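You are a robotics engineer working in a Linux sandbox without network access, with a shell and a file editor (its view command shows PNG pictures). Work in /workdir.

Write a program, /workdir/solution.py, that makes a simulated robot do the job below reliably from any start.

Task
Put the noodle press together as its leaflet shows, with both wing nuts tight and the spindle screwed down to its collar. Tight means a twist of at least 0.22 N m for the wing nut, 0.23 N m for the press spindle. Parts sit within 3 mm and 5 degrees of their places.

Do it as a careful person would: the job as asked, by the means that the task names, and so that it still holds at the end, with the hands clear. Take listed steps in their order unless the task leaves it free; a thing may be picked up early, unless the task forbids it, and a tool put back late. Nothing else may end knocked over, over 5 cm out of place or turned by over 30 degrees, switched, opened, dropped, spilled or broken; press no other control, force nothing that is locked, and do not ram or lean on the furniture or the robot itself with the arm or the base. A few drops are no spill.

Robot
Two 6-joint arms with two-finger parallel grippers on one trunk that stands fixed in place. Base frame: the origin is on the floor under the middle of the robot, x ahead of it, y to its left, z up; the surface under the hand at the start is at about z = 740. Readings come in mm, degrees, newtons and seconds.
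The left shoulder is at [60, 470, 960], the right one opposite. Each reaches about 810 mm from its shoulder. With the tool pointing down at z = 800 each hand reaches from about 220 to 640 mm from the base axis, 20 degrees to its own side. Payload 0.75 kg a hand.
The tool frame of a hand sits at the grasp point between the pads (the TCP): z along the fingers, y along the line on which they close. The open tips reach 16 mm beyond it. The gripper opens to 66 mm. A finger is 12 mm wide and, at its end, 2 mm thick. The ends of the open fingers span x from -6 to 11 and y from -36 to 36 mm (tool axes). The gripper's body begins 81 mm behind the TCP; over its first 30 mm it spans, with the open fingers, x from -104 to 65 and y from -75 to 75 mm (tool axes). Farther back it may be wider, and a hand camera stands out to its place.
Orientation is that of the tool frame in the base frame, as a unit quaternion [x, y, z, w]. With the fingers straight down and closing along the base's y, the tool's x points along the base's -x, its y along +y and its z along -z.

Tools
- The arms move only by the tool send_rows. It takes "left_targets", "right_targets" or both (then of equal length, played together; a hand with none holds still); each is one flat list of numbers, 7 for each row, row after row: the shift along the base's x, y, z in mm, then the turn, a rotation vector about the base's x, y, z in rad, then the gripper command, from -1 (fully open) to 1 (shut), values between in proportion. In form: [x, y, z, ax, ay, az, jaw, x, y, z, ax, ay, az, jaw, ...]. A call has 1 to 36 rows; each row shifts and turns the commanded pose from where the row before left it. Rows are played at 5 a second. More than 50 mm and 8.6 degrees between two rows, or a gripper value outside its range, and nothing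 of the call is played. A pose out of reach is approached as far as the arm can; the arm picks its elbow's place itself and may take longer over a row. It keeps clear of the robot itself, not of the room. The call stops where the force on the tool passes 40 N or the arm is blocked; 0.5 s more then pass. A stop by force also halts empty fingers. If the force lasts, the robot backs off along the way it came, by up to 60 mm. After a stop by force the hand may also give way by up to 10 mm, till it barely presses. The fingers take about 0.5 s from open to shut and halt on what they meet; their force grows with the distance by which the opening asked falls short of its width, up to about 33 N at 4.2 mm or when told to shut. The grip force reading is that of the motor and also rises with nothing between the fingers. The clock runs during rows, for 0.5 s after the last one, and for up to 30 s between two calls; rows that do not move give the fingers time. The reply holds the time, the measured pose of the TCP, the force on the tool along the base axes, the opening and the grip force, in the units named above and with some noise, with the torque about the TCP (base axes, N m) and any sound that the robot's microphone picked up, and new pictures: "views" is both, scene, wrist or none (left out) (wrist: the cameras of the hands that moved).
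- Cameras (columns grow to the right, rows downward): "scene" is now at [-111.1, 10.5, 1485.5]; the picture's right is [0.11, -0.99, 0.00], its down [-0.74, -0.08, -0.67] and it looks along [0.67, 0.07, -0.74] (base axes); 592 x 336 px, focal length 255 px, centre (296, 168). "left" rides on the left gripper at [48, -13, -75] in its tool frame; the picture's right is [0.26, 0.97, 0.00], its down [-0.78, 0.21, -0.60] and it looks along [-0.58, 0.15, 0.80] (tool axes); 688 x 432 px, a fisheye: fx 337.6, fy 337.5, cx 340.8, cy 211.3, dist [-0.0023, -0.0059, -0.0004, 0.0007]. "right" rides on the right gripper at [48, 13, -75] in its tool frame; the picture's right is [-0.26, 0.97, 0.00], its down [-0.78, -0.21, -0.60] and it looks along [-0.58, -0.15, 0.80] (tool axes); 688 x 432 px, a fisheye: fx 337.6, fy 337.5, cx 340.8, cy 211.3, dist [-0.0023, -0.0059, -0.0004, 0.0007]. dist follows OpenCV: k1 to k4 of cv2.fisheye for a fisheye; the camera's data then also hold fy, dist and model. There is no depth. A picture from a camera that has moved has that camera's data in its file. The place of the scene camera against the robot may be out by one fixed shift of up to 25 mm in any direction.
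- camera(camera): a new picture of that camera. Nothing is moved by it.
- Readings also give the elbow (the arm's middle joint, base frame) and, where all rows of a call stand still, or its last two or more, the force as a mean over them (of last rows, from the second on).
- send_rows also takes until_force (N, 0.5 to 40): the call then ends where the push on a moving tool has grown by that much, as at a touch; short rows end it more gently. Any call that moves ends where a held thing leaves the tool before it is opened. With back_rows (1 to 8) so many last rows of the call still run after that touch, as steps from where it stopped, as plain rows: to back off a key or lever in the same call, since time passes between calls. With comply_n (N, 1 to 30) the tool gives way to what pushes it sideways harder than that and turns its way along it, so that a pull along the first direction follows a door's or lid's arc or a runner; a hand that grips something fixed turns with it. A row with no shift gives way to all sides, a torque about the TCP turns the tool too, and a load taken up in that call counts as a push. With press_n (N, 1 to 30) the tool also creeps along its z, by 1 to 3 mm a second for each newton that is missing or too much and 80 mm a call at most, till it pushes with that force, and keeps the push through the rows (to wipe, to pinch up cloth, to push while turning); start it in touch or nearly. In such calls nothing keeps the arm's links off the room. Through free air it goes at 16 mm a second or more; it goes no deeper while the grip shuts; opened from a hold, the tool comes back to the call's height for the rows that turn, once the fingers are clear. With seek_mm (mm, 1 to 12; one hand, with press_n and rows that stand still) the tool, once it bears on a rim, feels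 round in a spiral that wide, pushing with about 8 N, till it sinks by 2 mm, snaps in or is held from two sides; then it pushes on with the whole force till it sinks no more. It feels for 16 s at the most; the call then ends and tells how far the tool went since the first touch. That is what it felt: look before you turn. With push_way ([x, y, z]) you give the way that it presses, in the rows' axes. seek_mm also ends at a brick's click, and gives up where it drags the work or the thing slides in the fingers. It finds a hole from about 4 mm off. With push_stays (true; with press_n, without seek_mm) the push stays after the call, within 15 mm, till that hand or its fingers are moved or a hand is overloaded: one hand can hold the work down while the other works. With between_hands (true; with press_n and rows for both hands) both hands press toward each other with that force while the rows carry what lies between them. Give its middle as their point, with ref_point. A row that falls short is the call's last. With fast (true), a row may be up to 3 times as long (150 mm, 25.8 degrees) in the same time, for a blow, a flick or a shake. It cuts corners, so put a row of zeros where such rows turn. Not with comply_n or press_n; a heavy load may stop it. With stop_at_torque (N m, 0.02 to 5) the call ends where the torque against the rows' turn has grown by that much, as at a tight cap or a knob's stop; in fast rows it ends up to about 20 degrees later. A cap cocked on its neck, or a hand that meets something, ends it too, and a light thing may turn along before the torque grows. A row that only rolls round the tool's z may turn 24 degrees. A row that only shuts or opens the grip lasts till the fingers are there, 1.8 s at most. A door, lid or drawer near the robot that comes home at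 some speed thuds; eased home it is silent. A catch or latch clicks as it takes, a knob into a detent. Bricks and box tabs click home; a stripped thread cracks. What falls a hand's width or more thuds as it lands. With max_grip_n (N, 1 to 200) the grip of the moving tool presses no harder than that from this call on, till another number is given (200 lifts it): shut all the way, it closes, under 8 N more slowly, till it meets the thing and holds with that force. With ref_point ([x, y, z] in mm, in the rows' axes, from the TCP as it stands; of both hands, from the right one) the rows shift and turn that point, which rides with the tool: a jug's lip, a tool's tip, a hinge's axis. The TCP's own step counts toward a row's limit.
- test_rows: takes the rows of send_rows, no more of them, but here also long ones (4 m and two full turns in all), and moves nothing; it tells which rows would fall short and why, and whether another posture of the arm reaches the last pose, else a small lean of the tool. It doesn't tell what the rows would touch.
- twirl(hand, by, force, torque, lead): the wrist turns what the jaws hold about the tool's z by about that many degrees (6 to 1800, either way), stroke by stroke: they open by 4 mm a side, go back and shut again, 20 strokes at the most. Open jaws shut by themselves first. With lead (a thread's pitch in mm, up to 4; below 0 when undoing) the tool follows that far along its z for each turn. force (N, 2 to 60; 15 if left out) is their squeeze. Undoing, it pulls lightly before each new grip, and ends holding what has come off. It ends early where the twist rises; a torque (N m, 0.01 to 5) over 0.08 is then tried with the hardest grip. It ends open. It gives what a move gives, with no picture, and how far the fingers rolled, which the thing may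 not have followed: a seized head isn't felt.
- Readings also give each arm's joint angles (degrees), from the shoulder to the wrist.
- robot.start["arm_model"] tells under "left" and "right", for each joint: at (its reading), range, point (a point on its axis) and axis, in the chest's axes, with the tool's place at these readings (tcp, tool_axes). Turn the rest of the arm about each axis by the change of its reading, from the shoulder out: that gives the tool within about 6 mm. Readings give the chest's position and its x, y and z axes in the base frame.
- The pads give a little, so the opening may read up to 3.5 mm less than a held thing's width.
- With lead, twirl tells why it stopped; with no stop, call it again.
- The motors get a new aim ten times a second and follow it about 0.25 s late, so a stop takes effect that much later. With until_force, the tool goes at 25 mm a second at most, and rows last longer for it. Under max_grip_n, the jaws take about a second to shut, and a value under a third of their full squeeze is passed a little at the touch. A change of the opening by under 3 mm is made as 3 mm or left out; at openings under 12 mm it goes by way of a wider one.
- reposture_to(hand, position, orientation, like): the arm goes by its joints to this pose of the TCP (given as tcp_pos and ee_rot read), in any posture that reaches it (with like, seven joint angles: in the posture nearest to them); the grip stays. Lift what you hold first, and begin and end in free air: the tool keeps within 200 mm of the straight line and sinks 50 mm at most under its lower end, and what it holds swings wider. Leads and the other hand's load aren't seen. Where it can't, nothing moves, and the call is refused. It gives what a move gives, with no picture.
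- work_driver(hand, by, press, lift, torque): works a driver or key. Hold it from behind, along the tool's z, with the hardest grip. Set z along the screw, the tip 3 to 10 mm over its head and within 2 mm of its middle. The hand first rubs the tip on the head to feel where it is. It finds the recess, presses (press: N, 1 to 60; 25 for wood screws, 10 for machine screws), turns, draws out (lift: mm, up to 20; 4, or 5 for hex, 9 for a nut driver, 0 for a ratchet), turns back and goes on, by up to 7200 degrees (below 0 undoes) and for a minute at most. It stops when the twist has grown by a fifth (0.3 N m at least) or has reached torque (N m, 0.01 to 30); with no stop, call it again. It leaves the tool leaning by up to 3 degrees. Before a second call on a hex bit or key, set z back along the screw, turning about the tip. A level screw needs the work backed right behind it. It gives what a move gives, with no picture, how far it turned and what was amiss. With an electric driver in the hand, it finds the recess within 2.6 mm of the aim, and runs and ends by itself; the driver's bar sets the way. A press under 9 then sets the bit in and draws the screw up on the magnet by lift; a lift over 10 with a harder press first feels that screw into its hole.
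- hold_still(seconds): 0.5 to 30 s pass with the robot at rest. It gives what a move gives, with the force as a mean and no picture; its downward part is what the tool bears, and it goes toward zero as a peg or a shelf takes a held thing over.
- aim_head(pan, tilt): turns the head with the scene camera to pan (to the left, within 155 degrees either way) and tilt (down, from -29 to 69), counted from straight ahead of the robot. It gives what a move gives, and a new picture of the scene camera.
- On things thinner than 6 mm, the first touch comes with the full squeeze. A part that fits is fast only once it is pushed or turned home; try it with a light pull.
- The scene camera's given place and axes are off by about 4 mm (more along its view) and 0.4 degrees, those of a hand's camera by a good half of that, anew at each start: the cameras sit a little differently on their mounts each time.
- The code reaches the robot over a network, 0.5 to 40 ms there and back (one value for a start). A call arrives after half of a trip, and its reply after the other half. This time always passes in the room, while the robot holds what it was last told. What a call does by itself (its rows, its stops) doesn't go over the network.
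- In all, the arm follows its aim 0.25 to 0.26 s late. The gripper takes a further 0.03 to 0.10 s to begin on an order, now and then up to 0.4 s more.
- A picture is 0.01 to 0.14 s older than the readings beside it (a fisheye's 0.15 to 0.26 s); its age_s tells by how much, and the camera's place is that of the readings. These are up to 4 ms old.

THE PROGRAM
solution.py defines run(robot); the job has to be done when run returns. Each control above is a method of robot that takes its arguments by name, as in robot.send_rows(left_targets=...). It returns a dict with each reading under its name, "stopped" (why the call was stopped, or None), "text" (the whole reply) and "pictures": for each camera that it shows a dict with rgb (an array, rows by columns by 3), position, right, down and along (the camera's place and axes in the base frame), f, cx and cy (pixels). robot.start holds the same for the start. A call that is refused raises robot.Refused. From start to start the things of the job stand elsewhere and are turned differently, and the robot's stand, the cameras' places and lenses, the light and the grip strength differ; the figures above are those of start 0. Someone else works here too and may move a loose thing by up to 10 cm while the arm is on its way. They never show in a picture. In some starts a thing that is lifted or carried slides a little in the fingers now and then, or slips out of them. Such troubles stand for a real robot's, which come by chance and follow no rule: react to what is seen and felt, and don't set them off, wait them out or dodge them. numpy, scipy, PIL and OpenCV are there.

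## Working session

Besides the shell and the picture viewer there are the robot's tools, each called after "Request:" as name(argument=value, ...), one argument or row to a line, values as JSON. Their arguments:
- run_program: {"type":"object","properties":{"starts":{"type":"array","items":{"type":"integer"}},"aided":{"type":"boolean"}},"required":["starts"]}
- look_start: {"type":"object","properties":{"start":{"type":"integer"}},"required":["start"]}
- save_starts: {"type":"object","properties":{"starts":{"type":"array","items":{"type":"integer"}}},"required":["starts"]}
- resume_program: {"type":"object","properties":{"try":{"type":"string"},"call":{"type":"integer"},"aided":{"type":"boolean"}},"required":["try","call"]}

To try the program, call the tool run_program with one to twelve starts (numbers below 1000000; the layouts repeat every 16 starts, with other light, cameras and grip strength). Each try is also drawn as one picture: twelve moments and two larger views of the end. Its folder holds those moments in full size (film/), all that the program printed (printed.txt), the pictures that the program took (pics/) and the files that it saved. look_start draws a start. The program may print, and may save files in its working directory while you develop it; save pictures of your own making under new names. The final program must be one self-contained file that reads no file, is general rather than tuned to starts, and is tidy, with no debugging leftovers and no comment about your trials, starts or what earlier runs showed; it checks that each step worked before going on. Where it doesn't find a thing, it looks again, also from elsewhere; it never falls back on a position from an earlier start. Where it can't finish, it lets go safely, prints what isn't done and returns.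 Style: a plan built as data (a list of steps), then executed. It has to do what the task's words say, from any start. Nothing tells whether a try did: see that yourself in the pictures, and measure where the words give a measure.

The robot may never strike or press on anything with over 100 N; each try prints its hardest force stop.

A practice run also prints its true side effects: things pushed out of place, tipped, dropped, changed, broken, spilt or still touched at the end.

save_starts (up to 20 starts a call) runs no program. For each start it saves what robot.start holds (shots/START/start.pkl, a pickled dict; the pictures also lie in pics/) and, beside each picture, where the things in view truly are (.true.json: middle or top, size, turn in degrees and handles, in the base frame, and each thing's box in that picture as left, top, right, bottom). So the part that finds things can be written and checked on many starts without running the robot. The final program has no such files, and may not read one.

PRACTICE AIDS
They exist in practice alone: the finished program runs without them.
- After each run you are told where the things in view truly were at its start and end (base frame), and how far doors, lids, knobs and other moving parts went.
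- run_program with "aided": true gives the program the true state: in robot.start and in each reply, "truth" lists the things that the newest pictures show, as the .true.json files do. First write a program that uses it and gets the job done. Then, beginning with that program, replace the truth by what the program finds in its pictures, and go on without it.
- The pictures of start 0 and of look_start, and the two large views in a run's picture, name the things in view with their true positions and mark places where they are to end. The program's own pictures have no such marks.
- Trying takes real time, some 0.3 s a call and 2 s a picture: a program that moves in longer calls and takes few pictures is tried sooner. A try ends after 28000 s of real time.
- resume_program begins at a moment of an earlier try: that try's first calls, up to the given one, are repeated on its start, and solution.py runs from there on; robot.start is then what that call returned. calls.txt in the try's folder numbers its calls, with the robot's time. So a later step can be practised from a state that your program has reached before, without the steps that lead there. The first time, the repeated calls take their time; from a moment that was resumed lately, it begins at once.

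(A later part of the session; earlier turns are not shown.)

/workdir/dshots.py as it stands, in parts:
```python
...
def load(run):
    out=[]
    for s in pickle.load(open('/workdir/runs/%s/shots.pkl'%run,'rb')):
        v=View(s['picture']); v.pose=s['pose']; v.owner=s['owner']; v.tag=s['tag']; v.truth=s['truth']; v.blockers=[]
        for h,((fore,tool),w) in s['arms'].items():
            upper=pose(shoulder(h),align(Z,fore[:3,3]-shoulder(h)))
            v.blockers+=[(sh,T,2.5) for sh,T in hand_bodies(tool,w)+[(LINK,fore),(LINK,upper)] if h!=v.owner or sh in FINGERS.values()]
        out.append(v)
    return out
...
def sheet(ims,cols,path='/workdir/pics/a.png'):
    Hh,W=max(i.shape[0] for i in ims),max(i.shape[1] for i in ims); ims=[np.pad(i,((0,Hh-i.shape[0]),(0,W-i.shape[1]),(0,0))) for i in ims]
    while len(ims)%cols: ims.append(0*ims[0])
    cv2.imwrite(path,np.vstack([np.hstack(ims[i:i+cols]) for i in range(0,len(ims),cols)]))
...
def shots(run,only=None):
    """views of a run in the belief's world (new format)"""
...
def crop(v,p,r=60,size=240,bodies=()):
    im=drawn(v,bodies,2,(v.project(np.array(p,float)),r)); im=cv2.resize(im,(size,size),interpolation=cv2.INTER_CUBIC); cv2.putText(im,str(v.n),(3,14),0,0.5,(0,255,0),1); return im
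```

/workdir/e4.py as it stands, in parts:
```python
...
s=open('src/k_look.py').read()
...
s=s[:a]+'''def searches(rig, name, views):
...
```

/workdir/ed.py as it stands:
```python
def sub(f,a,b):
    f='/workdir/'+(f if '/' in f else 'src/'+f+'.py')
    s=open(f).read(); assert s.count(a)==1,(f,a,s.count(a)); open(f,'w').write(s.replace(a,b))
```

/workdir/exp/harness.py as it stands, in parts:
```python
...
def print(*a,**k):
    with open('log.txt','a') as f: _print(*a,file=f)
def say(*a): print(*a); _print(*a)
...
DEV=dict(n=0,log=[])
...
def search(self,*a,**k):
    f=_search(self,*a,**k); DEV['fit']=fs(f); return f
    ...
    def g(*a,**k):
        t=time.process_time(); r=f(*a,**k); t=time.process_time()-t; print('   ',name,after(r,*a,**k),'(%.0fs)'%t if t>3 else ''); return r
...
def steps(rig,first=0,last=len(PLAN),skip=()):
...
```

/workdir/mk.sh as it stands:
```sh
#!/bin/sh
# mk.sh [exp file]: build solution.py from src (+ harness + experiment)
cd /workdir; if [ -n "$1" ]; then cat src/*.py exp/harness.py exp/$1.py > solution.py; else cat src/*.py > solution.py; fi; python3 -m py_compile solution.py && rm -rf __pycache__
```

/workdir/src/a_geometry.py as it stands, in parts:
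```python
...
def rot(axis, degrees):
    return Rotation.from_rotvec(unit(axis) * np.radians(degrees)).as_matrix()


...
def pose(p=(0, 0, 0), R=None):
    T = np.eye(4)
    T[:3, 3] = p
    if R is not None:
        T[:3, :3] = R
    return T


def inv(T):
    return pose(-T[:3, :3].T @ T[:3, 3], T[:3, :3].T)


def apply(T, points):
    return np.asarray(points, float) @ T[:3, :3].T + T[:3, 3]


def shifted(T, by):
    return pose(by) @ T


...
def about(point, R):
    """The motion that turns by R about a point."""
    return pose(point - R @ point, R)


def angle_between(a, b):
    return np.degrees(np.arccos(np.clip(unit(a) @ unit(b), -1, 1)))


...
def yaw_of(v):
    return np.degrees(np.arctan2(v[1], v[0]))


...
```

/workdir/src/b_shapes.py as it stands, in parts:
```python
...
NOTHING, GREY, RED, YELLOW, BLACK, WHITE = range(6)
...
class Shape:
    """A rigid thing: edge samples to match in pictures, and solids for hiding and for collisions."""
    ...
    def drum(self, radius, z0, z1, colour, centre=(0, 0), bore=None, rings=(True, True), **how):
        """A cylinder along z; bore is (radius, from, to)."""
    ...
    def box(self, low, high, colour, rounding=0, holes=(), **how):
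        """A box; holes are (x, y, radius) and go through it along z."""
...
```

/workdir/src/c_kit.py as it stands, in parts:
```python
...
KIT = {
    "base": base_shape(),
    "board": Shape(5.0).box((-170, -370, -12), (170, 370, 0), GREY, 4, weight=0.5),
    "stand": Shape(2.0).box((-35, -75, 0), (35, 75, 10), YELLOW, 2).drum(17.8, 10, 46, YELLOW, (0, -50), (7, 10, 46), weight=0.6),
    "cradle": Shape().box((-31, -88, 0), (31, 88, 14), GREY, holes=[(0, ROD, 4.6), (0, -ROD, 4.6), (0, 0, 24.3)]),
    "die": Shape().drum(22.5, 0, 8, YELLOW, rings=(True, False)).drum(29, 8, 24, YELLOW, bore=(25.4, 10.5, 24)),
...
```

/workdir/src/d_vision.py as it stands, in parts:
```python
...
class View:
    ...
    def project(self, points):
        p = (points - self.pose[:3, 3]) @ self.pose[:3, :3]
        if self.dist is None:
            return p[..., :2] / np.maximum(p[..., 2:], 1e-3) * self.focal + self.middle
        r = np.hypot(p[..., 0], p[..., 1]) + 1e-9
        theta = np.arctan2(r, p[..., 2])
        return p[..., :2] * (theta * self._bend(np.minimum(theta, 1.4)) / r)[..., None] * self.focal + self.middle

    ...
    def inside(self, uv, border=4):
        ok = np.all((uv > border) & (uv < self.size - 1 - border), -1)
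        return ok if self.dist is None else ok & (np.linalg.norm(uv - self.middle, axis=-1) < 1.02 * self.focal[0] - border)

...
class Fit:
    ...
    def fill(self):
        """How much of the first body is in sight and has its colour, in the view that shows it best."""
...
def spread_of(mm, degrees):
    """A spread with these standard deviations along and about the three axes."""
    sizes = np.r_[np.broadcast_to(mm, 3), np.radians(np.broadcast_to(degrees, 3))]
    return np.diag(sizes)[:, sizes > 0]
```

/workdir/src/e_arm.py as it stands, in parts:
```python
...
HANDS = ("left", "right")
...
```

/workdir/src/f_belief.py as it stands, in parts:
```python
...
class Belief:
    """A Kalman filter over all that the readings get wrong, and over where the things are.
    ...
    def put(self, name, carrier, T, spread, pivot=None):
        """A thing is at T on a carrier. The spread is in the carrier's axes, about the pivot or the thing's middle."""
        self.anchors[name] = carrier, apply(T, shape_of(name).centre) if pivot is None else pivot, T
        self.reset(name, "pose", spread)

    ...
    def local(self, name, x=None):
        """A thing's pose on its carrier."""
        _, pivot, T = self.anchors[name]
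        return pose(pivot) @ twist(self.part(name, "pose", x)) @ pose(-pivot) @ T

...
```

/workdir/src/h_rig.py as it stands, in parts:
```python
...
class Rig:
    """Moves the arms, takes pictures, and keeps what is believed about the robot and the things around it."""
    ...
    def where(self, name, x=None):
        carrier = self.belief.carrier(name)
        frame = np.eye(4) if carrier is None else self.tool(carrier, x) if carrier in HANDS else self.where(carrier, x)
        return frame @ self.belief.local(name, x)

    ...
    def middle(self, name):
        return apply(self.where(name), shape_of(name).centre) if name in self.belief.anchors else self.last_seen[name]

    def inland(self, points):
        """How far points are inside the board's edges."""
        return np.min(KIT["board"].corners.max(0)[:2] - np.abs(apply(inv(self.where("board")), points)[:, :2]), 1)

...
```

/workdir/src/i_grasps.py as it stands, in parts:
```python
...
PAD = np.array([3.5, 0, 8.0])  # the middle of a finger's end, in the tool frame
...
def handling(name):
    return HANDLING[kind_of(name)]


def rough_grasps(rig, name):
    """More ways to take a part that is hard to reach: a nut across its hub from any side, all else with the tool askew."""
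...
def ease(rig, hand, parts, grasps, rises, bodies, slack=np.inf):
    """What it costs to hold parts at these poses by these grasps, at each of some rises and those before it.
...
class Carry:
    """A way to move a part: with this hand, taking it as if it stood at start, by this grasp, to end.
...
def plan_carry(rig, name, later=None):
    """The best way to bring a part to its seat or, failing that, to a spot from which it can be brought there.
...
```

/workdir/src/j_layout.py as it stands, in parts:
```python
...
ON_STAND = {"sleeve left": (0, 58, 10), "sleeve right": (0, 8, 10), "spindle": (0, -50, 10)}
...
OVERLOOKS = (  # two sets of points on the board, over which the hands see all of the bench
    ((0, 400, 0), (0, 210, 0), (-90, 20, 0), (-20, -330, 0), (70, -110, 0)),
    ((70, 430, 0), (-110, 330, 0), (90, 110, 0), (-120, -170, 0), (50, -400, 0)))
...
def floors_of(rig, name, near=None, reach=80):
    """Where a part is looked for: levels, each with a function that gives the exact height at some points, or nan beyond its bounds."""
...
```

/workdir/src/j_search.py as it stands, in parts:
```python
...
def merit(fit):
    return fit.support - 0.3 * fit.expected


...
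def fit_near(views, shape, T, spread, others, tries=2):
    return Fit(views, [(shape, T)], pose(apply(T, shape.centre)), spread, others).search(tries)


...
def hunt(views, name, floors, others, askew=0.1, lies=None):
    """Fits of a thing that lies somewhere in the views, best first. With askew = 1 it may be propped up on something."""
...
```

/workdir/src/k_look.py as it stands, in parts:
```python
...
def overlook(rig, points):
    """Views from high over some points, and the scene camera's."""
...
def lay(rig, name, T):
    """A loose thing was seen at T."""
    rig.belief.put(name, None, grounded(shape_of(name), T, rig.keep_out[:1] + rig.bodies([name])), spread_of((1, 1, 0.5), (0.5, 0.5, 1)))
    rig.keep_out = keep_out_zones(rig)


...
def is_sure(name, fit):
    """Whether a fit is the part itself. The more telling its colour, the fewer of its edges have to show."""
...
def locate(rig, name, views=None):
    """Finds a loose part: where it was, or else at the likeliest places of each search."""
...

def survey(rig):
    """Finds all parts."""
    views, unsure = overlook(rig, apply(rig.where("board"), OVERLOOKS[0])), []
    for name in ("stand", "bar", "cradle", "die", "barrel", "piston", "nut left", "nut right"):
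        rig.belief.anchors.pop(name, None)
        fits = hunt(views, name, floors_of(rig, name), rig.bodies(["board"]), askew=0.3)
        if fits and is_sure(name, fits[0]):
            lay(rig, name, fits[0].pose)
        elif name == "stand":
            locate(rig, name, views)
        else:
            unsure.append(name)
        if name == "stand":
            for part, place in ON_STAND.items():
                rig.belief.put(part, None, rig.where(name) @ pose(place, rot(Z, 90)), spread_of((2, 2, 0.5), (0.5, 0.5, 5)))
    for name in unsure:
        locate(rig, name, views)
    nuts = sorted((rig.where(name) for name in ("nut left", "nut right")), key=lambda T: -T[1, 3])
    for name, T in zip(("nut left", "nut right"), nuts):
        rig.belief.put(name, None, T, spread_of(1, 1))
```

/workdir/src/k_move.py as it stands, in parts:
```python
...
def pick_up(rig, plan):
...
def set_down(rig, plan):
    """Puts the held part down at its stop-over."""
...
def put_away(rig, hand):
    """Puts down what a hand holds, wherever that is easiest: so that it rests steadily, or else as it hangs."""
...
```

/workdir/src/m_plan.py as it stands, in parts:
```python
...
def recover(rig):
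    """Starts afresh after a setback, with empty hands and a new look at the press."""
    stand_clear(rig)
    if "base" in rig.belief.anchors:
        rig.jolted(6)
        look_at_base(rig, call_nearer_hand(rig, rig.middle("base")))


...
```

```bash
cd /workdir && cat src/d_vision.py
```

```text
# -------------------------------------------------------------------- vision
def ramp(x, low, high):
    return np.clip((x - low) / (high - low), 0, 1)


def sample(image, uv):
    """The image's values at an array of (column, row) places."""
    flat = np.ascontiguousarray(uv.reshape(-1, uv.shape[-2], 2), np.float32)
    values = cv2.remap(image, flat, None, cv2.INTER_LINEAR, borderMode=cv2.BORDER_REPLICATE)
    return values.reshape(uv.shape[:-1] + image.shape[2:])


def edge_field(rgb):
    """Edge strength (0 to 1) times the cosine and sine of twice the edge's angle."""
    gx, gy = (cv2.Sobel(rgb, cv2.CV_32F, *order, scale=1 / 8) for order in ((1, 0), (0, 1)))
    xx, yy, xy = (gx * gx).mean(2), (gy * gy).mean(2), (gx * gy).mean(2)
    field = cv2.GaussianBlur(np.dstack([xx - yy, 2 * xy]), (0, 0), 0.8)
    return field / (cv2.GaussianBlur(xx + yy, (0, 0), 0.8)[..., None] + 25)


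class View:
    """A picture, its lens, and the pose of its camera."""

    def __init__(self, picture):
        self.rgb = cv2.GaussianBlur(np.asarray(picture["rgb"], np.float32), (0, 0), 0.6)
        self.size = np.array(self.rgb.shape[1::-1])
        self.focal = np.array([picture["f"], picture.get("fy", picture["f"])], float)
        self.middle = np.array([picture["cx"], picture["cy"]], float)
        self.dist = picture["dist"] if picture.get("model") == "fisheye" else None
        axes = np.array([picture["right"], picture["down"], picture["along"]]).T
        self.pose = pose(picture["position"], Rotation.from_matrix(axes).as_matrix())
        self.blockers = []  # (shape, pose, margin) of robot parts in the picture
        self._cache = {}

    def _bend(self, theta):
        t = theta * theta
        return 1 + t * (self.dist[0] + t * (self.dist[1] + t * (self.dist[2] + t * self.dist[3])))

    def project(self, points):
        p = (points - self.pose[:3, 3]) @ self.pose[:3, :3]
        if self.dist is None:
            return p[..., :2] / np.maximum(p[..., 2:], 1e-3) * self.focal + self.middle
        r = np.hypot(p[..., 0], p[..., 1]) + 1e-9
        theta = np.arctan2(r, p[..., 2])
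        return p[..., :2] * (theta * self._bend(np.minimum(theta, 1.4)) / r)[..., None] * self.focal + self.middle

    def rays(self, uv):
        xy = (uv - self.middle) / self.focal
        if self.dist is None:
            return unit(np.c_[xy, np.ones(len(xy))]) @ self.pose[:3, :3].T
        theta = bent = np.linalg.norm(xy, axis=1)
        for _ in range(3):
            theta = bent / self._bend(theta)
        return np.c_[unit(xy) * np.sin(theta)[:, None], np.cos(theta)] @ self.pose[:3, :3].T

    def inside(self, uv, border=4):
        ok = np.all((uv > border) & (uv < self.size - 1 - border), -1)
        return ok if self.dist is None else ok & (np.linalg.norm(uv - self.middle, axis=-1) < 1.02 * self.focal[0] - border)

    def likeness(self):
        """For each pixel and each colour of the kit, how well they agree (0 to 1)."""
        if "likeness" not in self._cache:
            coarse = self.rgb[::4, ::4].reshape(-1, 3)
            level = coarse.mean(1)
            plain = coarse[(level > 60) & (level < 225) & (np.ptp(coarse, axis=1) < 0.4 * level)]
            cast = np.median(plain / plain.mean(1, keepdims=True), 0) if len(plain) > 200 else np.ones(3)
            bright = max(np.percentile(level, 60), 120)
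            r, g, b = cv2.split(cv2.GaussianBlur(self.rgb, (0, 0), 0.7) / cast.astype(np.float32))
            level = np.maximum(r, g) + 20
            red = ramp((r - np.maximum(g, b)) / level, 0.15, 0.3) * ramp((g - b) / (np.abs(r - b) + 1), 0.45, 0.3)
            yellow = ramp((np.minimum(r, g) - b) / level, 0.12, 0.25) * (1 - red)
            grey = 1 - np.maximum(red, yellow)
            black = ramp(np.maximum(r, g) / bright, 0.92, 0.55)
            white = grey * ramp(np.minimum(r, b), 70, 150)
            self._cache["likeness"] = np.dstack([np.ones_like(r), grey, red, yellow, black, white]).astype(np.float32)
        return self._cache["likeness"]

    def patches(self, colour, blur):
        """How much of a colour there is round each pixel."""
        if (colour, blur) not in self._cache:
            self._cache[colour, blur] = cv2.GaussianBlur(self.likeness()[..., colour], (0, 0), blur)
        return self._cache[colour, blur]

    def fields(self, blur):
        """Blurred maps for the coarse search: edge direction, and the slopes of redness and yellowness."""
        if blur not in self._cache:
            if "edges" not in self._cache:
                self._cache["edges"] = edge_field(self.rgb)
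            edges = cv2.GaussianBlur(self._cache["edges"], (0, 0), blur) * np.float32(0.7 * np.hypot(blur, 1.5))
            edges /= np.maximum(np.linalg.norm(edges, axis=2, keepdims=True), 1)
            maps = [edges]
            for colour in (RED, YELLOW):
                soft = cv2.GaussianBlur(self.likeness()[..., colour], (0, 0), blur) * np.float32(2.5 * blur / 8)
                maps.append(np.dstack([cv2.Sobel(soft, cv2.CV_32F, 1, 0), cv2.Sobel(soft, cv2.CV_32F, 0, 1)]))
            self._cache[blur] = maps
        return self._cache[blur]

    def cast(self, bodies, rays):
        """Distance to, and colour of, the first of the (shape, pose) bodies along each ray."""
        depth, colour = np.full(len(rays), np.inf), np.zeros(len(rays), int)
        for shape, T, *margin in bodies:
            t, c = shape.cast(apply(inv(T), self.pose[:3, 3]), rays @ T[:3, :3], *margin)
            colour, depth = np.where(t < depth, c, colour), np.minimum(t, depth)
        return depth, colour


class Edges:
    """The edges of some bodies that a view should show."""

    def __init__(self, view, bodies, others=(), step=3.0):
        self.view = view
        eye = view.pose[:3, 3]
        rows = []
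        for shape, T in bodies:
            s = shape.edges_from(apply(inv(T), eye))
            rows.append(np.c_[apply(T, s[:, :3]), s[:, 3:6] @ T[:3, :3].T, s[:, [6, 14]]])
        s = np.vstack(rows)
        uv = view.project(s[:, :3])
        along = (view.project(s[:, :3] + 0.1 * s[:, 3:6]) - uv) * 10
        pixels = np.minimum(np.linalg.norm(along, axis=1) * s[:, 6], step) * view.inside(uv)
        keep = np.flatnonzero(np.diff(np.floor(np.cumsum(pixels) / step + 1e-6), prepend=0) > 0)
        s, uv, normal = s[keep], uv[keep], unit(along[keep])[:, ::-1] * (1, -1)
        solid = [*bodies, *others]
        depth = np.linalg.norm(s[:, :3] - eye, axis=1)
        seen = view.cast(solid + view.blockers, unit(s[:, :3] - eye))[0] > depth - 0.3
        s, self.uv, self.normal = s[seen], uv[seen], normal[seen]
        self.points, self.weight = s[:, :3], s[:, 7]
        beside = np.vstack([self.uv - 2 * self.normal, self.uv + 2 * self.normal])
        self.sides = view.cast(solid, view.rays(beside))[1].reshape(2, -1)

    def __len__(self):
        return len(self.points)

    def motion(self, frame):
        """Pixels that each sample moves for a small twist of the bodies in that frame (n x 2 x 6)."""
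        axes = frame[:3, :3].T
        moves = [np.broadcast_to(a, self.points.shape) for a in axes]
        moves += [np.cross(a, self.points - frame[:3, 3]) for a in axes]
        steps = np.array([0.01] * 3 + [1e-4] * 3)[:, None, None]
        return ((self.view.project(self.points + np.array(moves) * steps) - self.uv) / steps).transpose(1, 2, 0)

    def coarse_scores(self, shifts, blur):
        """How well the edges match for each of many sets of pixel shifts (m x n x 2)."""
        edges, *slopes = self.view.fields(blur)
        uv = self.uv + shifts
        nx, ny = self.normal.T
        score = np.sum(sample(edges, uv) * np.c_[nx * nx - ny * ny, 2 * nx * ny].astype(np.float32), 2) @ self.weight
        for colour, slope in zip((RED, YELLOW), slopes):
            rise = (self.sides[1] == colour) * 1.0 - (self.sides[0] == colour)
            k = np.flatnonzero(rise)
            if len(k):
                score += 1.5 * np.sum(sample(slope, uv[:, k]) * self.normal[k], 2) @ (rise * self.weight)[k]
        return score

    def match(self, reach):
        """For each sample, the offset along its normal to the likeliest edge, and that edge's quality (0 to 1)."""
        n = int(np.ceil(reach)) + 3
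        offsets = np.arange(-n, n + 1)
        line = self.uv[:, None] + offsets[None, :, None] * self.normal[:, None]
        sideways = self.normal[:, None, ::-1] * (1.5, -1.5)
        left, middle, right = (sample(self.view.rgb, line + k * sideways) for k in (-1, 0, 1))
        colours = (left + middle + right) / 3
        across = np.sqrt(np.mean(np.gradient(colours, axis=1) ** 2, 2))
        along = np.sqrt(np.mean((right - left) ** 2, 2)) / 3
        quality = across ** 2 / (across ** 2 + 12 + 3 * along ** 2)
        rows, columns = np.arange(len(self))[:, None], np.arange(len(offsets))
        pixel = np.clip(np.rint(line), 0, self.view.size - 1).astype(int)
        likeness = self.view.likeness()[pixel[..., 1], pixel[..., 0]]
        for side, shift in ((0, -2), (1, 2)):
            there, mine, other = np.clip(columns + shift, 0, 2 * n), self.sides[side][:, None], self.sides[1 - side][:, None]
            agrees = likeness[rows, there, mine]
            outline = (mine != other) & ((other == RED) | (other == YELLOW))
            quality *= (0.25 + 0.75 * agrees) * (1 - 0.6 * outline * likeness[rows, there, other])
        peak = np.zeros(across.shape, bool)
        peak[:, 1:-1] = (across[:, 1:-1] >= across[:, :-2]) & (across[:, 1:-1] > across[:, 2:])
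        best = np.argmax(quality * peak * across ** 0.15 * np.exp(-0.5 * (offsets / reach) ** 2), 1).clip(1, 2 * n - 1)
        rows = rows[:, 0]
        a, b, c = across[rows, best - 1], across[rows, best], across[rows, best + 1]
        offset = offsets[best] + np.clip(0.5 * (a - c) / np.minimum(a - 2 * b + c, -1e-6), -0.5, 0.5)
        return offset, (quality * peak)[rows, best]


class Fit:
    """Bodies, moved together so that their edges lie on those of one or more views.

    The motion is twist(spread @ z) in the given frame, with z standard normal beforehand.
    """
    PIXEL_NOISE = 1.5  # well over a sample's own scatter: neighbours share their errors

    def __init__(self, views, bodies, frame, spread, others=(), z=None):
        self.views, self.bodies, self.frame, self.spread, self.others = views, bodies, frame, spread, others
        self.z = np.zeros(spread.shape[1]) if z is None else z
        self.information = np.zeros((len(self.z),) * 2)
        self.support = self.expected = 0.0

    @property
    def motion(self):
        return self.frame @ twist(self.spread @ self.z) @ inv(self.frame)

    @property
    def pose(self):
        return self.motion @ self.bodies[0][1]

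    @property
    def share(self):
        """The share of the expected edges that were found."""
        return self.support / (self.expected + 5)

    def fill(self):
        """How much of the first body is in sight and has its colour, in the view that shows it best."""
        shape, shares = self.bodies[0][0], []
        points = apply(self.pose, np.random.default_rng(0).uniform(shape.corners.min(0), shape.corners.max(0), (400, 3)))
        for view in self.views:
            uv, rays = view.project(points), unit(points - view.pose[:3, 3])
            depth, colour = view.cast([(shape, self.pose)], rays)
            shown = view.inside(uv) & (depth < view.cast([*self.others, *view.blockers], rays)[0])
            column, row = np.rint(uv[shown]).astype(int).T
            shares.append(view.likeness()[row, column, colour[shown]].sum() / (np.isfinite(depth).sum() + 1))
        return max(shares)

    def edges(self, step=3.0):
        motion = self.motion
        bodies = [(shape, motion @ T) for shape, T in self.bodies]
        found = [Edges(view, bodies, self.others, step) for view in self.views]
        frame = pose(apply(motion, self.frame[:3, 3]), self.frame[:3, :3])
        return [(e, e.motion(frame) @ self.spread) for e in found if len(e)]

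    def refine(self, reaches=(4, 2.5, 1.5)):
        for reach in reaches:
            found = self.edges()
            if not found:
                break
            slope = np.vstack([np.einsum("nk,nkj->nj", e.normal, J) for e, J in found])
            offset, quality = np.hstack([e.match(reach) for e, _ in found])
            weight = np.hstack([e.weight for e, _ in found])
            change = np.zeros(len(self.z))
            for scale in reach * np.array([1, 0.7, 0.5, 0.4, 0.4]):
                miss = offset - slope @ change
                w = weight * quality / (1 + (miss / scale) ** 2) ** 2 / self.PIXEL_NOISE ** 2
                self.information = slope.T @ (w[:, None] * slope)
                change = np.linalg.solve(self.information + np.eye(len(change)), slope.T @ (w * offset) - self.z)
            self.z = self.z + change
            good = quality * np.exp(-0.5 * (offset - slope @ change) ** 2)
            self.support, self.expected = good @ weight, weight.sum()
        return self

    def search(self, tries=3):
        """Looks over the whole spread, coarse to fine, and refines the best few places."""
        found = self.edges()
        if not found:
            return self
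        count = sum(len(e) for e, _ in found)
        found = self.edges(3.0 * max(1, count / 220)) or found
        slope = np.vstack([np.einsum("nk,nkj->nj", e.normal, J) for e, J in found])
        metric = slope.T @ slope / len(slope)
        pixels = np.sqrt(np.trace(metric))
        if pixels < 2:
            return self.refine()
        blurs = [b for b in (8, 4, 2) if b <= max(2, pixels / 2.5)]
        random = np.random.default_rng(0)

        def scores(dz, blur):
            total = sum(e.coarse_scores(np.tensordot(dz, J, (1, 2)), blur) for e, J in found)
            return total / len(slope) - 0.004 * np.sum((self.z + dz) ** 2, 1)

        def distinct(dz, score, apart, most):
            chosen = []
            for _ in range(most):
                chosen.append(dz[np.argmax(score)])
                gap = dz - chosen[-1]
                score = np.where(np.sum(gap @ metric * gap, 1) < apart ** 2, -np.inf, score)
                if not np.isfinite(score.max()):
                    break
            return chosen

        dz = 1.3 * random.standard_normal((2000, len(self.z)))
        dz[0] = 0
        seeds = distinct(dz, scores(dz, blurs[0]), 1.2 * blurs[0], tries + 3)
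        for blur in blurs:
            local = np.linalg.cholesky(np.linalg.inv(np.eye(len(self.z)) + 2 * metric / blur ** 2))
            best = []
            for seed in seeds:
                for width in (1.2, 0.6):
                    dz = seed + width * random.standard_normal((120, len(self.z))) @ local.T
                    score = scores(dz, blur)
                    seed = dz[np.argsort(score)[-8:]].mean(0)
                best.append((seed, score.max()))
            seeds = distinct(np.array([b[0] for b in best]), np.array([b[1] for b in best]), blur, len(best))
        fits = [type(self)(self.views, self.bodies, self.frame, self.spread, self.others, self.z + seed).refine()
                for seed in seeds[:tries]]
        return max(fits, key=lambda f: f.support - 0.3 * f.expected - 0.5 * f.z @ f.z)

    def covariance(self):
        """Of the twist in the frame."""
        return self.spread @ np.linalg.inv(self.information + np.eye(len(self.z))) @ self.spread.T


class LoadFit(Fit):
    """A fit of a held part. Edges that fall together share their weight: else the part would be drawn to lie edge-on."""

    def edges(self, step=3.0):
        found = super().edges(step)
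        for e, _ in found:
            e.weight = e.weight / np.maximum(1 - cdist(e.uv, e.uv) / step, 0).sum(1)
        return found


def spread_of(mm, degrees):
    """A spread with these standard deviations along and about the three axes."""
    sizes = np.r_[np.broadcast_to(mm, 3), np.radians(np.broadcast_to(degrees, 3))]
    return np.diag(sizes)[:, sizes > 0]
```

```bash
cd /workdir && cat > t32.py <<'E'
from dshots import *
V=shots('053_start119',[19,21,25,27,34,42,44,46])
ims=[]
T0=shots('053_start119',[88]) ; 
c=pickle.load(open('runs/053_start119/cp_02.pkl','rb')); b=Belief(); b.__dict__.update(c['belief']); T=b.local('stand')
for n,v in V.items():
    if v.inside(v.project(T[:3,3])):
        ims+=[crop(v,T[:3,3]+25*Z,110,400,[(KIT['stand'],T)])]
sheet(ims,4)
E
python3 t32.py
```

```text
(no output)
```

View /workdir/pics/a.png

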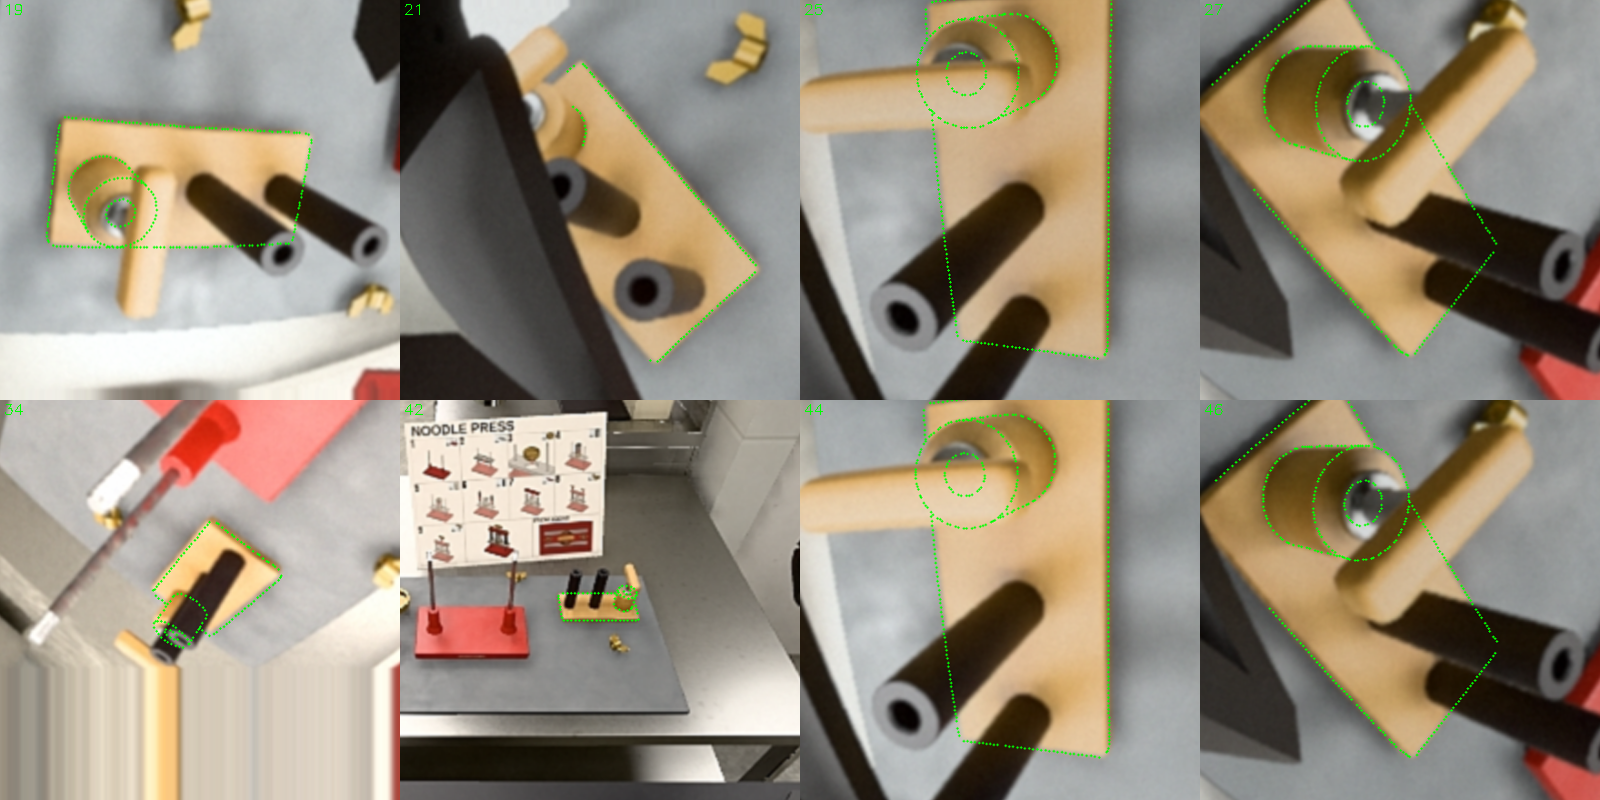

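```bash
cd /workdir && sed -n 1,100p src/b_shapes.py; grep -n '"stand"' src/*.py | cut -c1-120
```

```text
# -------------------------------------------------------------------- shapes
NOTHING, GREY, RED, YELLOW, BLACK, WHITE = range(6)
SKIN = 0.15  # solids are this much smaller than their edges, so that an edge doesn't hide itself


def cylinder_span(o, d, centre, radius, z0, z1):
    """Where rays o + t d enter and leave a cylinder along z."""
    ox, oy = o[0] - centre[0], o[1] - centre[1]
    a = d[:, 0] ** 2 + d[:, 1] ** 2 + 1e-12
    b = (ox * d[:, 0] + oy * d[:, 1]) / a
    square = b * b - (ox * ox + oy * oy - radius * radius) / a
    half = np.sqrt(np.maximum(square, 0))
    dz = np.where(np.abs(d[:, 2]) < 1e-9, 1e-9, d[:, 2])
    ta, tb = (z0 - o[2]) / dz, (z1 - o[2]) / dz
    enter = np.maximum(-b - half, np.minimum(ta, tb))
    leave = np.minimum(-b + half, np.maximum(ta, tb))
    return enter, np.where(square > 0, leave, -np.inf)


def planes_span(o, d, normals, offsets):
    """Where rays o + t d enter and leave the convex solid normals . p <= offsets."""
    speed = d @ normals.T
    speed = np.where(np.abs(speed) < 1e-9, 1e-9, speed)
    t = (offsets - normals @ o) / speed
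    return np.where(speed < 0, t, -np.inf).max(1), np.where(speed > 0, t, np.inf).min(1)


class Shape:
    """A rigid thing: edge samples to match in pictures, and solids for hiding and for collisions."""

    def __init__(self, spacing=1.0):
        self.spacing = spacing
        self.samples = np.zeros((0, 15))  # point, tangent, length, radius, two face normals, weight
        self.solids = []
        self.corners = np.zeros((0, 3))

    def _add(self, points, tangents, length, radius=0, faces=(0,) * 6, weight=1.0):
        block = np.zeros((len(points), 15))
        block[:, :3], block[:, 3:6], block[:, 6], block[:, 7] = points, tangents, length, radius
        block[:, 8:14], block[:, 14] = faces, weight
        self.samples = np.vstack([self.samples, block])

    def line(self, a, b, radius=0, faces=(0,) * 6, margin=0.6, **how):
        """A straight edge or, with a radius, the two outlines of a rod."""
        a, b = np.array(a, float), np.array(b, float)
        length = np.linalg.norm(b - a)
        n = max(2, int(length / self.spacing))
        points = a + np.linspace(margin, length - margin, n)[:, None] * unit(b - a)
        for side in ([1, -1] if radius else [0]):
            self._add(points, unit(b - a), length / n, side * radius, faces, **how)

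    def ring(self, centre, z, radius, **how):
        n = max(24, int(2 * np.pi * radius / min(self.spacing, 1.0)))
        c, s = np.cos(np.arange(n) * 2 * np.pi / n), np.sin(np.arange(n) * 2 * np.pi / n)
        self._add(np.c_[centre[0] + radius * c, centre[1] + radius * s, np.full(n, z)],
                  np.c_[-s, c, 0 * c], 2 * np.pi * radius / n, **how)
        return self

    def _solid(self, kind, data, holes, colour, corners):
        self.solids.append((kind, data, holes, colour))
        self.corners = np.vstack([self.corners, corners])
        self.centre = (self.corners.min(0) + self.corners.max(0)) / 2
        self.radius = np.linalg.norm(self.corners - self.centre, axis=1).max()
        self.colour = self.solids[0][3]
        return self

    def drum(self, radius, z0, z1, colour, centre=(0, 0), bore=None, rings=(True, True), **how):
        """A cylinder along z; bore is (radius, from, to)."""
        self.line((*centre, z0), (*centre, z1), radius, **how)
        for z, shown in zip((z0, z1), rings):
            if shown:
                self.ring(centre, z, radius, **how)
        holes = []
        if bore:
            holes = [(centre, bore[0], bore[1] - 5 * (bore[1] <= z0), bore[2] + 5 * (bore[2] >= z1))]
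            for z in bore[1:]:
                self.ring(centre, z, bore[0], **how)
        corners = [(centre[0] + radius * np.cos(a), centre[1] + radius * np.sin(a), z)
                   for a in np.arange(8) * np.pi / 4 for z in (z0, z1)]
        return self._solid("drum", (centre, radius, z0, z1), holes, colour, corners)

    def box(self, low, high, colour, rounding=0, holes=(), **how):
        """A box; holes are (x, y, radius) and go through it along z."""
        ends = np.array([low, high], float)
        normals, offsets = [*np.eye(3), *-np.eye(3)], [*ends[1], *-ends[0]]
        for k in range(3):
            i, j = (k + 1) % 3, (k + 2) % 3
            for si in (0, 1):
                for sj in (0, 1):
                    ni, nj = np.eye(3)[i] * (2 * si - 1), np.eye(3)[j] * (2 * sj - 1)
                    edge = np.zeros((2, 3))
                    edge[:, i], edge[:, j], edge[:, k] = ends[si, i], ends[sj, j], ends[:, k]
                    self.line(*(edge - rounding * (ni + nj)), rounding, (*ni, *nj), 0.6 + rounding, **how)
                    if rounding:
                        normals.append(unit(ni + nj))
                        offsets.append(normals[-1] @ edge[0] - 0.6 * rounding)
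        for x, y, radius in holes:
            for z in ends[:, 2]:
src/c_kit.py:35:    "stand": Shape(2.0).box((-35, -75, 0), (35, 75, 10), YELLOW, 2).drum(17.8, 10, 46, YELLOW, (0, -50),
src/g_room.py:50:PART_CLOUDS = {kind: Cloud(shape.surface(7.0), 2.0) for kind, shape in KIT.items() if kind not in ("boa
src/j_layout.py:12:    ("stand", (-35, -75), (35, 75), 10), ("base", (-60, -105), (60, 105), 18.4))
src/j_search.py:9:    "base": yawed([UPRIGHT], 10, 180), "stand": yawed([UPRIGHT], 10),
src/k_look.py:215:    for name in ("stand", "bar", "cradle", "die", "barrel", "piston", "nut left", "nut right"):
src/k_look.py:220:        elif name == "stand":
src/k_look.py:224:        if name == "stand":
```

```bash
cd /workdir && sed -n 50p src/g_room.py && python3 - <<'E'
from ed import sub
sub('c_kit','''KIT = {
''','''def stand_shape(loaded):
    shape = Shape(2.0).box((-35, -75, 0), (35, 75, 10), YELLOW, 2).drum(17.8, 10, 46, YELLOW, (0, -50), (7, 10, 46), weight=0.3)
    if loaded:
        shape.drum(10.3, 46.8, 53, GREY, (0, -50), weight=0.3).box((-34, -58, 74.5), (34, -42, 92), YELLOW, 5, weight=0.3)
        for y in (8, 58):
            shape.drum(10.7, 10, 100, BLACK, (0, y))
    return shape


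KIT = {
''')
sub('c_kit','''    "stand": Shape(2.0).box((-35, -75, 0), (35, 75, 10), YELLOW, 2).drum(17.8, 10, 46, YELLOW, (0, -50), (7, 10, 46), weight=0.6),
''','''    "stand": stand_shape(loaded=False),
    "rack": stand_shape(loaded=True),  # the stand, with the sleeves and the spindle on it
''')
sub('j_search','"stand": yawed','"rack": yawed')
E
cat > t33.py <<'E'
from dshots import *
import sys
class R: pass
for run in sys.argv[1:]:
    S=pickle.load(open('runs/%s/shots.pkl'%run,'rb')); ns=[s['n'] for s in S]; k=[s['owner'] for s in S].index('scene')
    V=shots(run,ns[k-5:k+1]); c=pickle.load(open('runs/%s/cp_02.pkl'%run,'rb')); b=Belief(); b.__dict__.update(c['belief']); T=b.local('stand')
    v=list(V.values()); B=v[0].things['board']; others=[(KIT['base'],v[0].things['base'])]
    floor=lambda p: np.where(np.all(np.abs(apply(inv(B),p))[:,:2]<(170,370),1),752.,np.where(np.all(np.abs(apply(inv(B),p))[:,:2]<(200,550),1),740.,np.nan))
    t=time.time(); f=hunt(v,'rack',[(752,floor)],others,0.3)
    print(run,['%.0f/%.2f f%.2f %s %s %.0f'%(merit(x),x.share,x.fill(),is_sure('rack',x),(inv(T)@x.pose)[:3,3],yaw_of((inv(T)@x.pose)[:3,0])) for x in f[:1]],'%.0fs'%(time.time()-t))
    if run=='053_start119':
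        v=list(shots(run,[25,27]).values()); x=fit_near(v,KIT['rack'],T,spread_of(3,3),others); print('close',x.share,x.fill(),is_sure('rack',x))
E
grep -H -m1 "hunt stand" runs/0[45]*/log.txt | awk '{split($4,a,"/"); if (a[1]<40) print $1}' | cut -d/ -f2 | xargs python3 t33.py 053_start111
```

```text
PART_CLOUDS = {kind: Cloud(shape.surface(7.0), 2.0) for kind, shape in KIT.items() if kind not in ("board", "base", "stand")}
053_start111 ['181/0.56 f0.89 True [-0.  -1.2 -1.4] 0'] 7s
040_start32 ['111/0.43 f0.80 True [-0.3  0.6 -2.2] 1'] 11sTraceback (most recent call last):
  File "/workdir/t33.py", line 6, in <module>
    V=shots(run,ns[k-5:k+1]); c=pickle.load(open('runs/%s/cp_02.pkl'%run,'rb')); b=Belief(); b.__dict__.update(c['belief']); T=b.local('stand')
  File "/workdir/dshots.py", line 53, in shots
    p=s['picture']; k=min(range(len(files)),key=lambda k:np.abs(np.array(metas[k]['position'])-p['position']).sum()+50*np.abs(np.array(metas[k]['along'])-p['along']).sum()+0.001*abs(int(files[k].split('/')[-1][:3] if files[k].split('/')[-1][3]=='_' else files[k].split('/')[-1][:4])-s['n']))
                      ~~~^^^^^^^^^^^^^^^^^^^^^^^^^^^^^^^^^^^^^^^^^^^^^^^^^^^^^^^^^^^^^^^^^^^^^^^^^^^^^^^^^^^^^^^^^^^^^^^^^^^^^^^^^^^^^^^^^^^^^^^^^^^^^^^^^^^^^^^^^^^^^^^^^^^^^^^^^^^^^^^^^^^^^^^^^^^^^^^^^^^^^^^^^^^^^^^^^^^^^^^^^^^^^^^^^^^^^^^^^^^^^^^^^^^^^^^^^^^^^^^^^^^^^^^^^^^^^^^^^^^^^^^^^^
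ValueError: min() iterable argument is empty
```

```bash
cd /workdir && grep -H -m1 "hunt stand" runs/05*/log.txt | awk '{split($4,a,"/"); if (a[1]<60) print $1}' | cut -d/ -f2 | xargs -n1 -P2 python3 t33.py 2>&1 | grep -v "^ \|Trace" | cut -c1-150; df -h . | tail -1
```

```text
050_start87 ['37/0.34 f0.85 True [-0.   0.4 -3.2] 0'] 11s
050_start93 ['123/0.48 f0.81 True [-0.1 -0.  -1.5] 0'] 14s
051_start100 ['141/0.51 f0.82 True [-0.4  0.2 -0.8] 1'] 11s
051_start87 ['109/0.43 f0.87 True [ 0.  -0.1 -1.4] 0'] 13s
051_start93 ['124/0.48 f0.81 True [ 0.1  0.1 -1.9] 0'] 13s
051_start97 ['102/0.42 f0.86 True [ 0.1 -0.4 -0.7] -0'] 16s
052_start102 ['93/0.42 f0.82 True [ 0.1 -0.1 -2.2] 0'] 13s
052_start103 ['169/0.50 f0.88 True [-0.   0.1 -2. ] 0'] 9s
052_start104 ['94/0.42 f0.86 True [ 0.  -0.  -2.2] 0'] 12s
052_start110 ['157/0.48 f0.86 True [ 0.1  0.1 -1.7] 0'] 16s
053_start115 ['154/0.48 f0.80 True [-0.4 -0.2 -1.5] -0'] 10s
053_start119 ['50/0.36 f0.88 True [-0.4  0.2 -1.8] -0'] 8s
close 0.3948429138690845 0.8305699908544146 True
/dev/vda        252G   13G   70G  15% /
```

```bash
cd /workdir && python3 - <<'E'
from ed import sub
s=open('src/k_look.py').read(); a=s.index('def survey(rig):'); b=s.index('    nuts = sorted(')
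s=s[:a]+'''def survey(rig):
    """Finds all parts: at a glance, or else by a search."""
    views = overlook(rig, apply(rig.where("board"), OVERLOOKS[0]))

    def spotted(name):
        rig.belief.anchors.pop(name, None)
        fits = hunt(views, name, floors_of(rig, name), rig.bodies(["board"]), askew=0.3)
        if fits and is_sure(name, fits[0]):
            lay(rig, name, fits[0].pose)
        return name in rig.belief.anchors

    if "stand" not in rig.belief.anchors:
        if not spotted("rack"):
            locate(rig, "rack", views)
        stand = rig.where("rack")
        del rig.belief.anchors["rack"]
        lay(rig, "stand", stand)
        for name, place in ON_STAND.items():
            rig.belief.put(name, None, stand @ pose(place, rot(Z, 90)), spread_of((2, 2, 0.5), (0.5, 0.5, 5)))
    for name in [name for name in ("bar", "cradle", "die", "barrel", "piston", "nut left", "nut right") if not spotted(name)]:
        locate(rig, name, views)
'''+s[b:]
open('src/k_look.py','w').write(s)
sub('g_room','("board", "base", "stand")','("board", "base", "stand", "rack")')
E
cat src/f_belief.py | sed -n 1,75p
cat > exp/n2.py <<'E'
def main(robot):
    """nuts on the strip: take, bring to the board, put back on the strip at random"""
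    DEV['limit']=1700
    rig=Rig(robot); steps(rig,0,2); rnd=np.random.default_rng(int(abs(rig.where('board')[0,3]*100))); out=[]
    name=min(('nut left','nut right'),key=lambda n:rig.inland(rig.middle(n)[None])[0])
    try:
      for k in range(30):
        s=''
        try:
            locate(rig,name); how=handling(name); T=rig.where(name); inl=rig.inland(rig.middle(name)[None])[0]
            if inl<15: plan=plan_carry(rig,name)
            else:
                bodies=rig.keep_out+rig.bodies([name]); grasps=rough_grasps(rig,name); best=None
                for _ in range(6):
                    spot=apply(rig.where('board'),(-170+rnd.uniform(-16,2),rnd.uniform(-220,220),0)); E=shifted(about(rig.middle(name),rot(Z,rnd.uniform(0,360)))@T,(spot-rig.middle(name))*[1,1,0])
                    for hand in HANDS:
                        c=ease(rig,hand,T[None],grasps,(50,0),bodies)[-1,0]+ease(rig,hand,E[None],grasps,(50,0),bodies)[-1,0]+grasps['cost']; j=c.argmin()
                        if best is None or c[j]<best.cost: best=Carry(c[j],name,hand,T,grasps[j],E)
                    if best.cost<5: break
                plan=best
            G=plan.start@plan.grasp['tool']; g=plan.grasp['tool']
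            s='T%d #%d inl%.0f z%.0f up%.0f roll%+.0f | c%.1f fits%d o%.0f h%.0f tilt%.0f skew%.0f'%(k,DEV['n'],inl,rig.middle(name)[2],angle_between(T[:3,2],Z),90-angle_between(T[:3,0],Z),plan.cost,plan.grasp['fits'],plan.grasp['opening'],apply(G,PAD)[2]-apply(T,KIT['nut'].corners)[:,2].min(),angle_between(G[:3,2],-Z),np.degrees(np.arcsin(abs(g[0,1]))))
            pick_up(rig,plan); s+=' w%.0f'%rig.arms[plan.hand].width
            if plan.fall is not None: put_away(rig,plan.hand)
            else: set_down(rig,plan)
            s+=' OK'; out.append('O' if inl<15 else 'o')
        except Setback as e:
            s+=' FAIL '+str(e)[:30]; out.append('F' if inl<15 else 'f'); recover(rig)
            if 'nowhere' in str(e):
                out.append('X'); name=[n for n in ('nut left','nut right') if n!=name][0]
                if name not in rig.belief.anchors: break
        print('TRIAL',s)
    finally: say(''.join(out))
E
./mk.sh n2
```

```text
# --------------------------------------------------------------- calibration
class Belief:
    """A Kalman filter over all that the readings get wrong, and over where the things are.

    For each arm: joint offsets, where its shoulder is, how its camera sits, and the play at the tool.
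    For each thing: its pose on its carrier, which is a hand, another thing, or None for the bench.
    """
    PLAY = np.r_[[0.8] * 3, np.radians([0.25] * 3)]

    def __init__(self):
        self.at, self.x, self.P = {}, np.zeros(0), np.zeros((0, 0))
        self.anchors = {}  # name: (carrier, pivot, pose)
        for hand in HANDS:
            self.reset(hand, "joints", np.diag(np.radians([2.0] * 6)))
            self.reset(hand, "shoulder", spread_of(8, 0.4))
            self.reset(hand, "mount", spread_of((1.4, 1.4, 2.7), 0.25))
            self.reset(hand, "play", np.diag(self.PLAY))
        self.reset("scene", "mount", spread_of(12, 0.4))

    def reset(self, owner, what, spread):
        if (owner, what) not in self.at:
            self.at[owner, what] = slice(len(self.x), len(self.x) + 6)
            self.x, self.P = np.pad(self.x, (0, 6)), np.pad(self.P, (0, 6))
        at = self.at[owner, what]
        self.x[at] = self.P[at, :] = self.P[:, at] = 0
        self.loosen(owner, what, spread)

    def loosen(self, owner, what, spread):
        at = self.at[owner, what]
        self.P[at, at] += spread @ spread.T + 1e-12 * np.eye(6)

    def part(self, owner, what, x=None):
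        return (self.x if x is None else x)[self.at[owner, what]]

    def stand(self, hand, x=None):
        """The motion from an arm's own base frame to the world."""
        return pose(shoulder(hand)) @ twist(self.part(hand, "shoulder", x)) @ pose(-shoulder(hand))

    def links(self, hand, q, x=None):
        forearm, tool = links(hand, q + self.part(hand, "joints", x))
        stand = self.stand(hand, x)
        return stand @ forearm, stand @ tool @ twist(self.part(hand, "play", x))

    def tool(self, hand, q, x=None):
        return self.links(hand, q, x)[1]

    def joints(self, hand, T):
        """The joint readings at which the tool is truly at T."""
        own = inv(self.stand(hand)) @ T @ inv(twist(self.part(hand, "play")))
        return inverse(hand, own) - self.part(hand, "joints")

    def put(self, name, carrier, T, spread, pivot=None):
        """A thing is at T on a carrier. The spread is in the carrier's axes, about the pivot or the thing's middle."""
        self.anchors[name] = carrier, apply(T, shape_of(name).centre) if pivot is None else pivot, T
        self.reset(name, "pose", spread)

    def fix(self, name):
        """From now on, all else is reckoned from where this thing is believed to be."""
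        at = self.at[name, "pose"]
        self.P = self.P - self.P[:, at] @ np.linalg.solve(self.P[at, at] + 1e-9 * np.eye(6), self.P[at, :])

    def carrier(self, name):
        return self.anchors[name][0]

    def local(self, name, x=None):
        """A thing's pose on its carrier."""
        _, pivot, T = self.anchors[name]
        return pose(pivot) @ twist(self.part(name, "pose", x)) @ pose(-pivot) @ T

    def moved(self, hand, radians):
        """The play changes as the arm moves."""
        at, kept = self.at[hand, "play"], np.exp(-0.02 - radians / 0.4)
        self.x[at] *= kept
```

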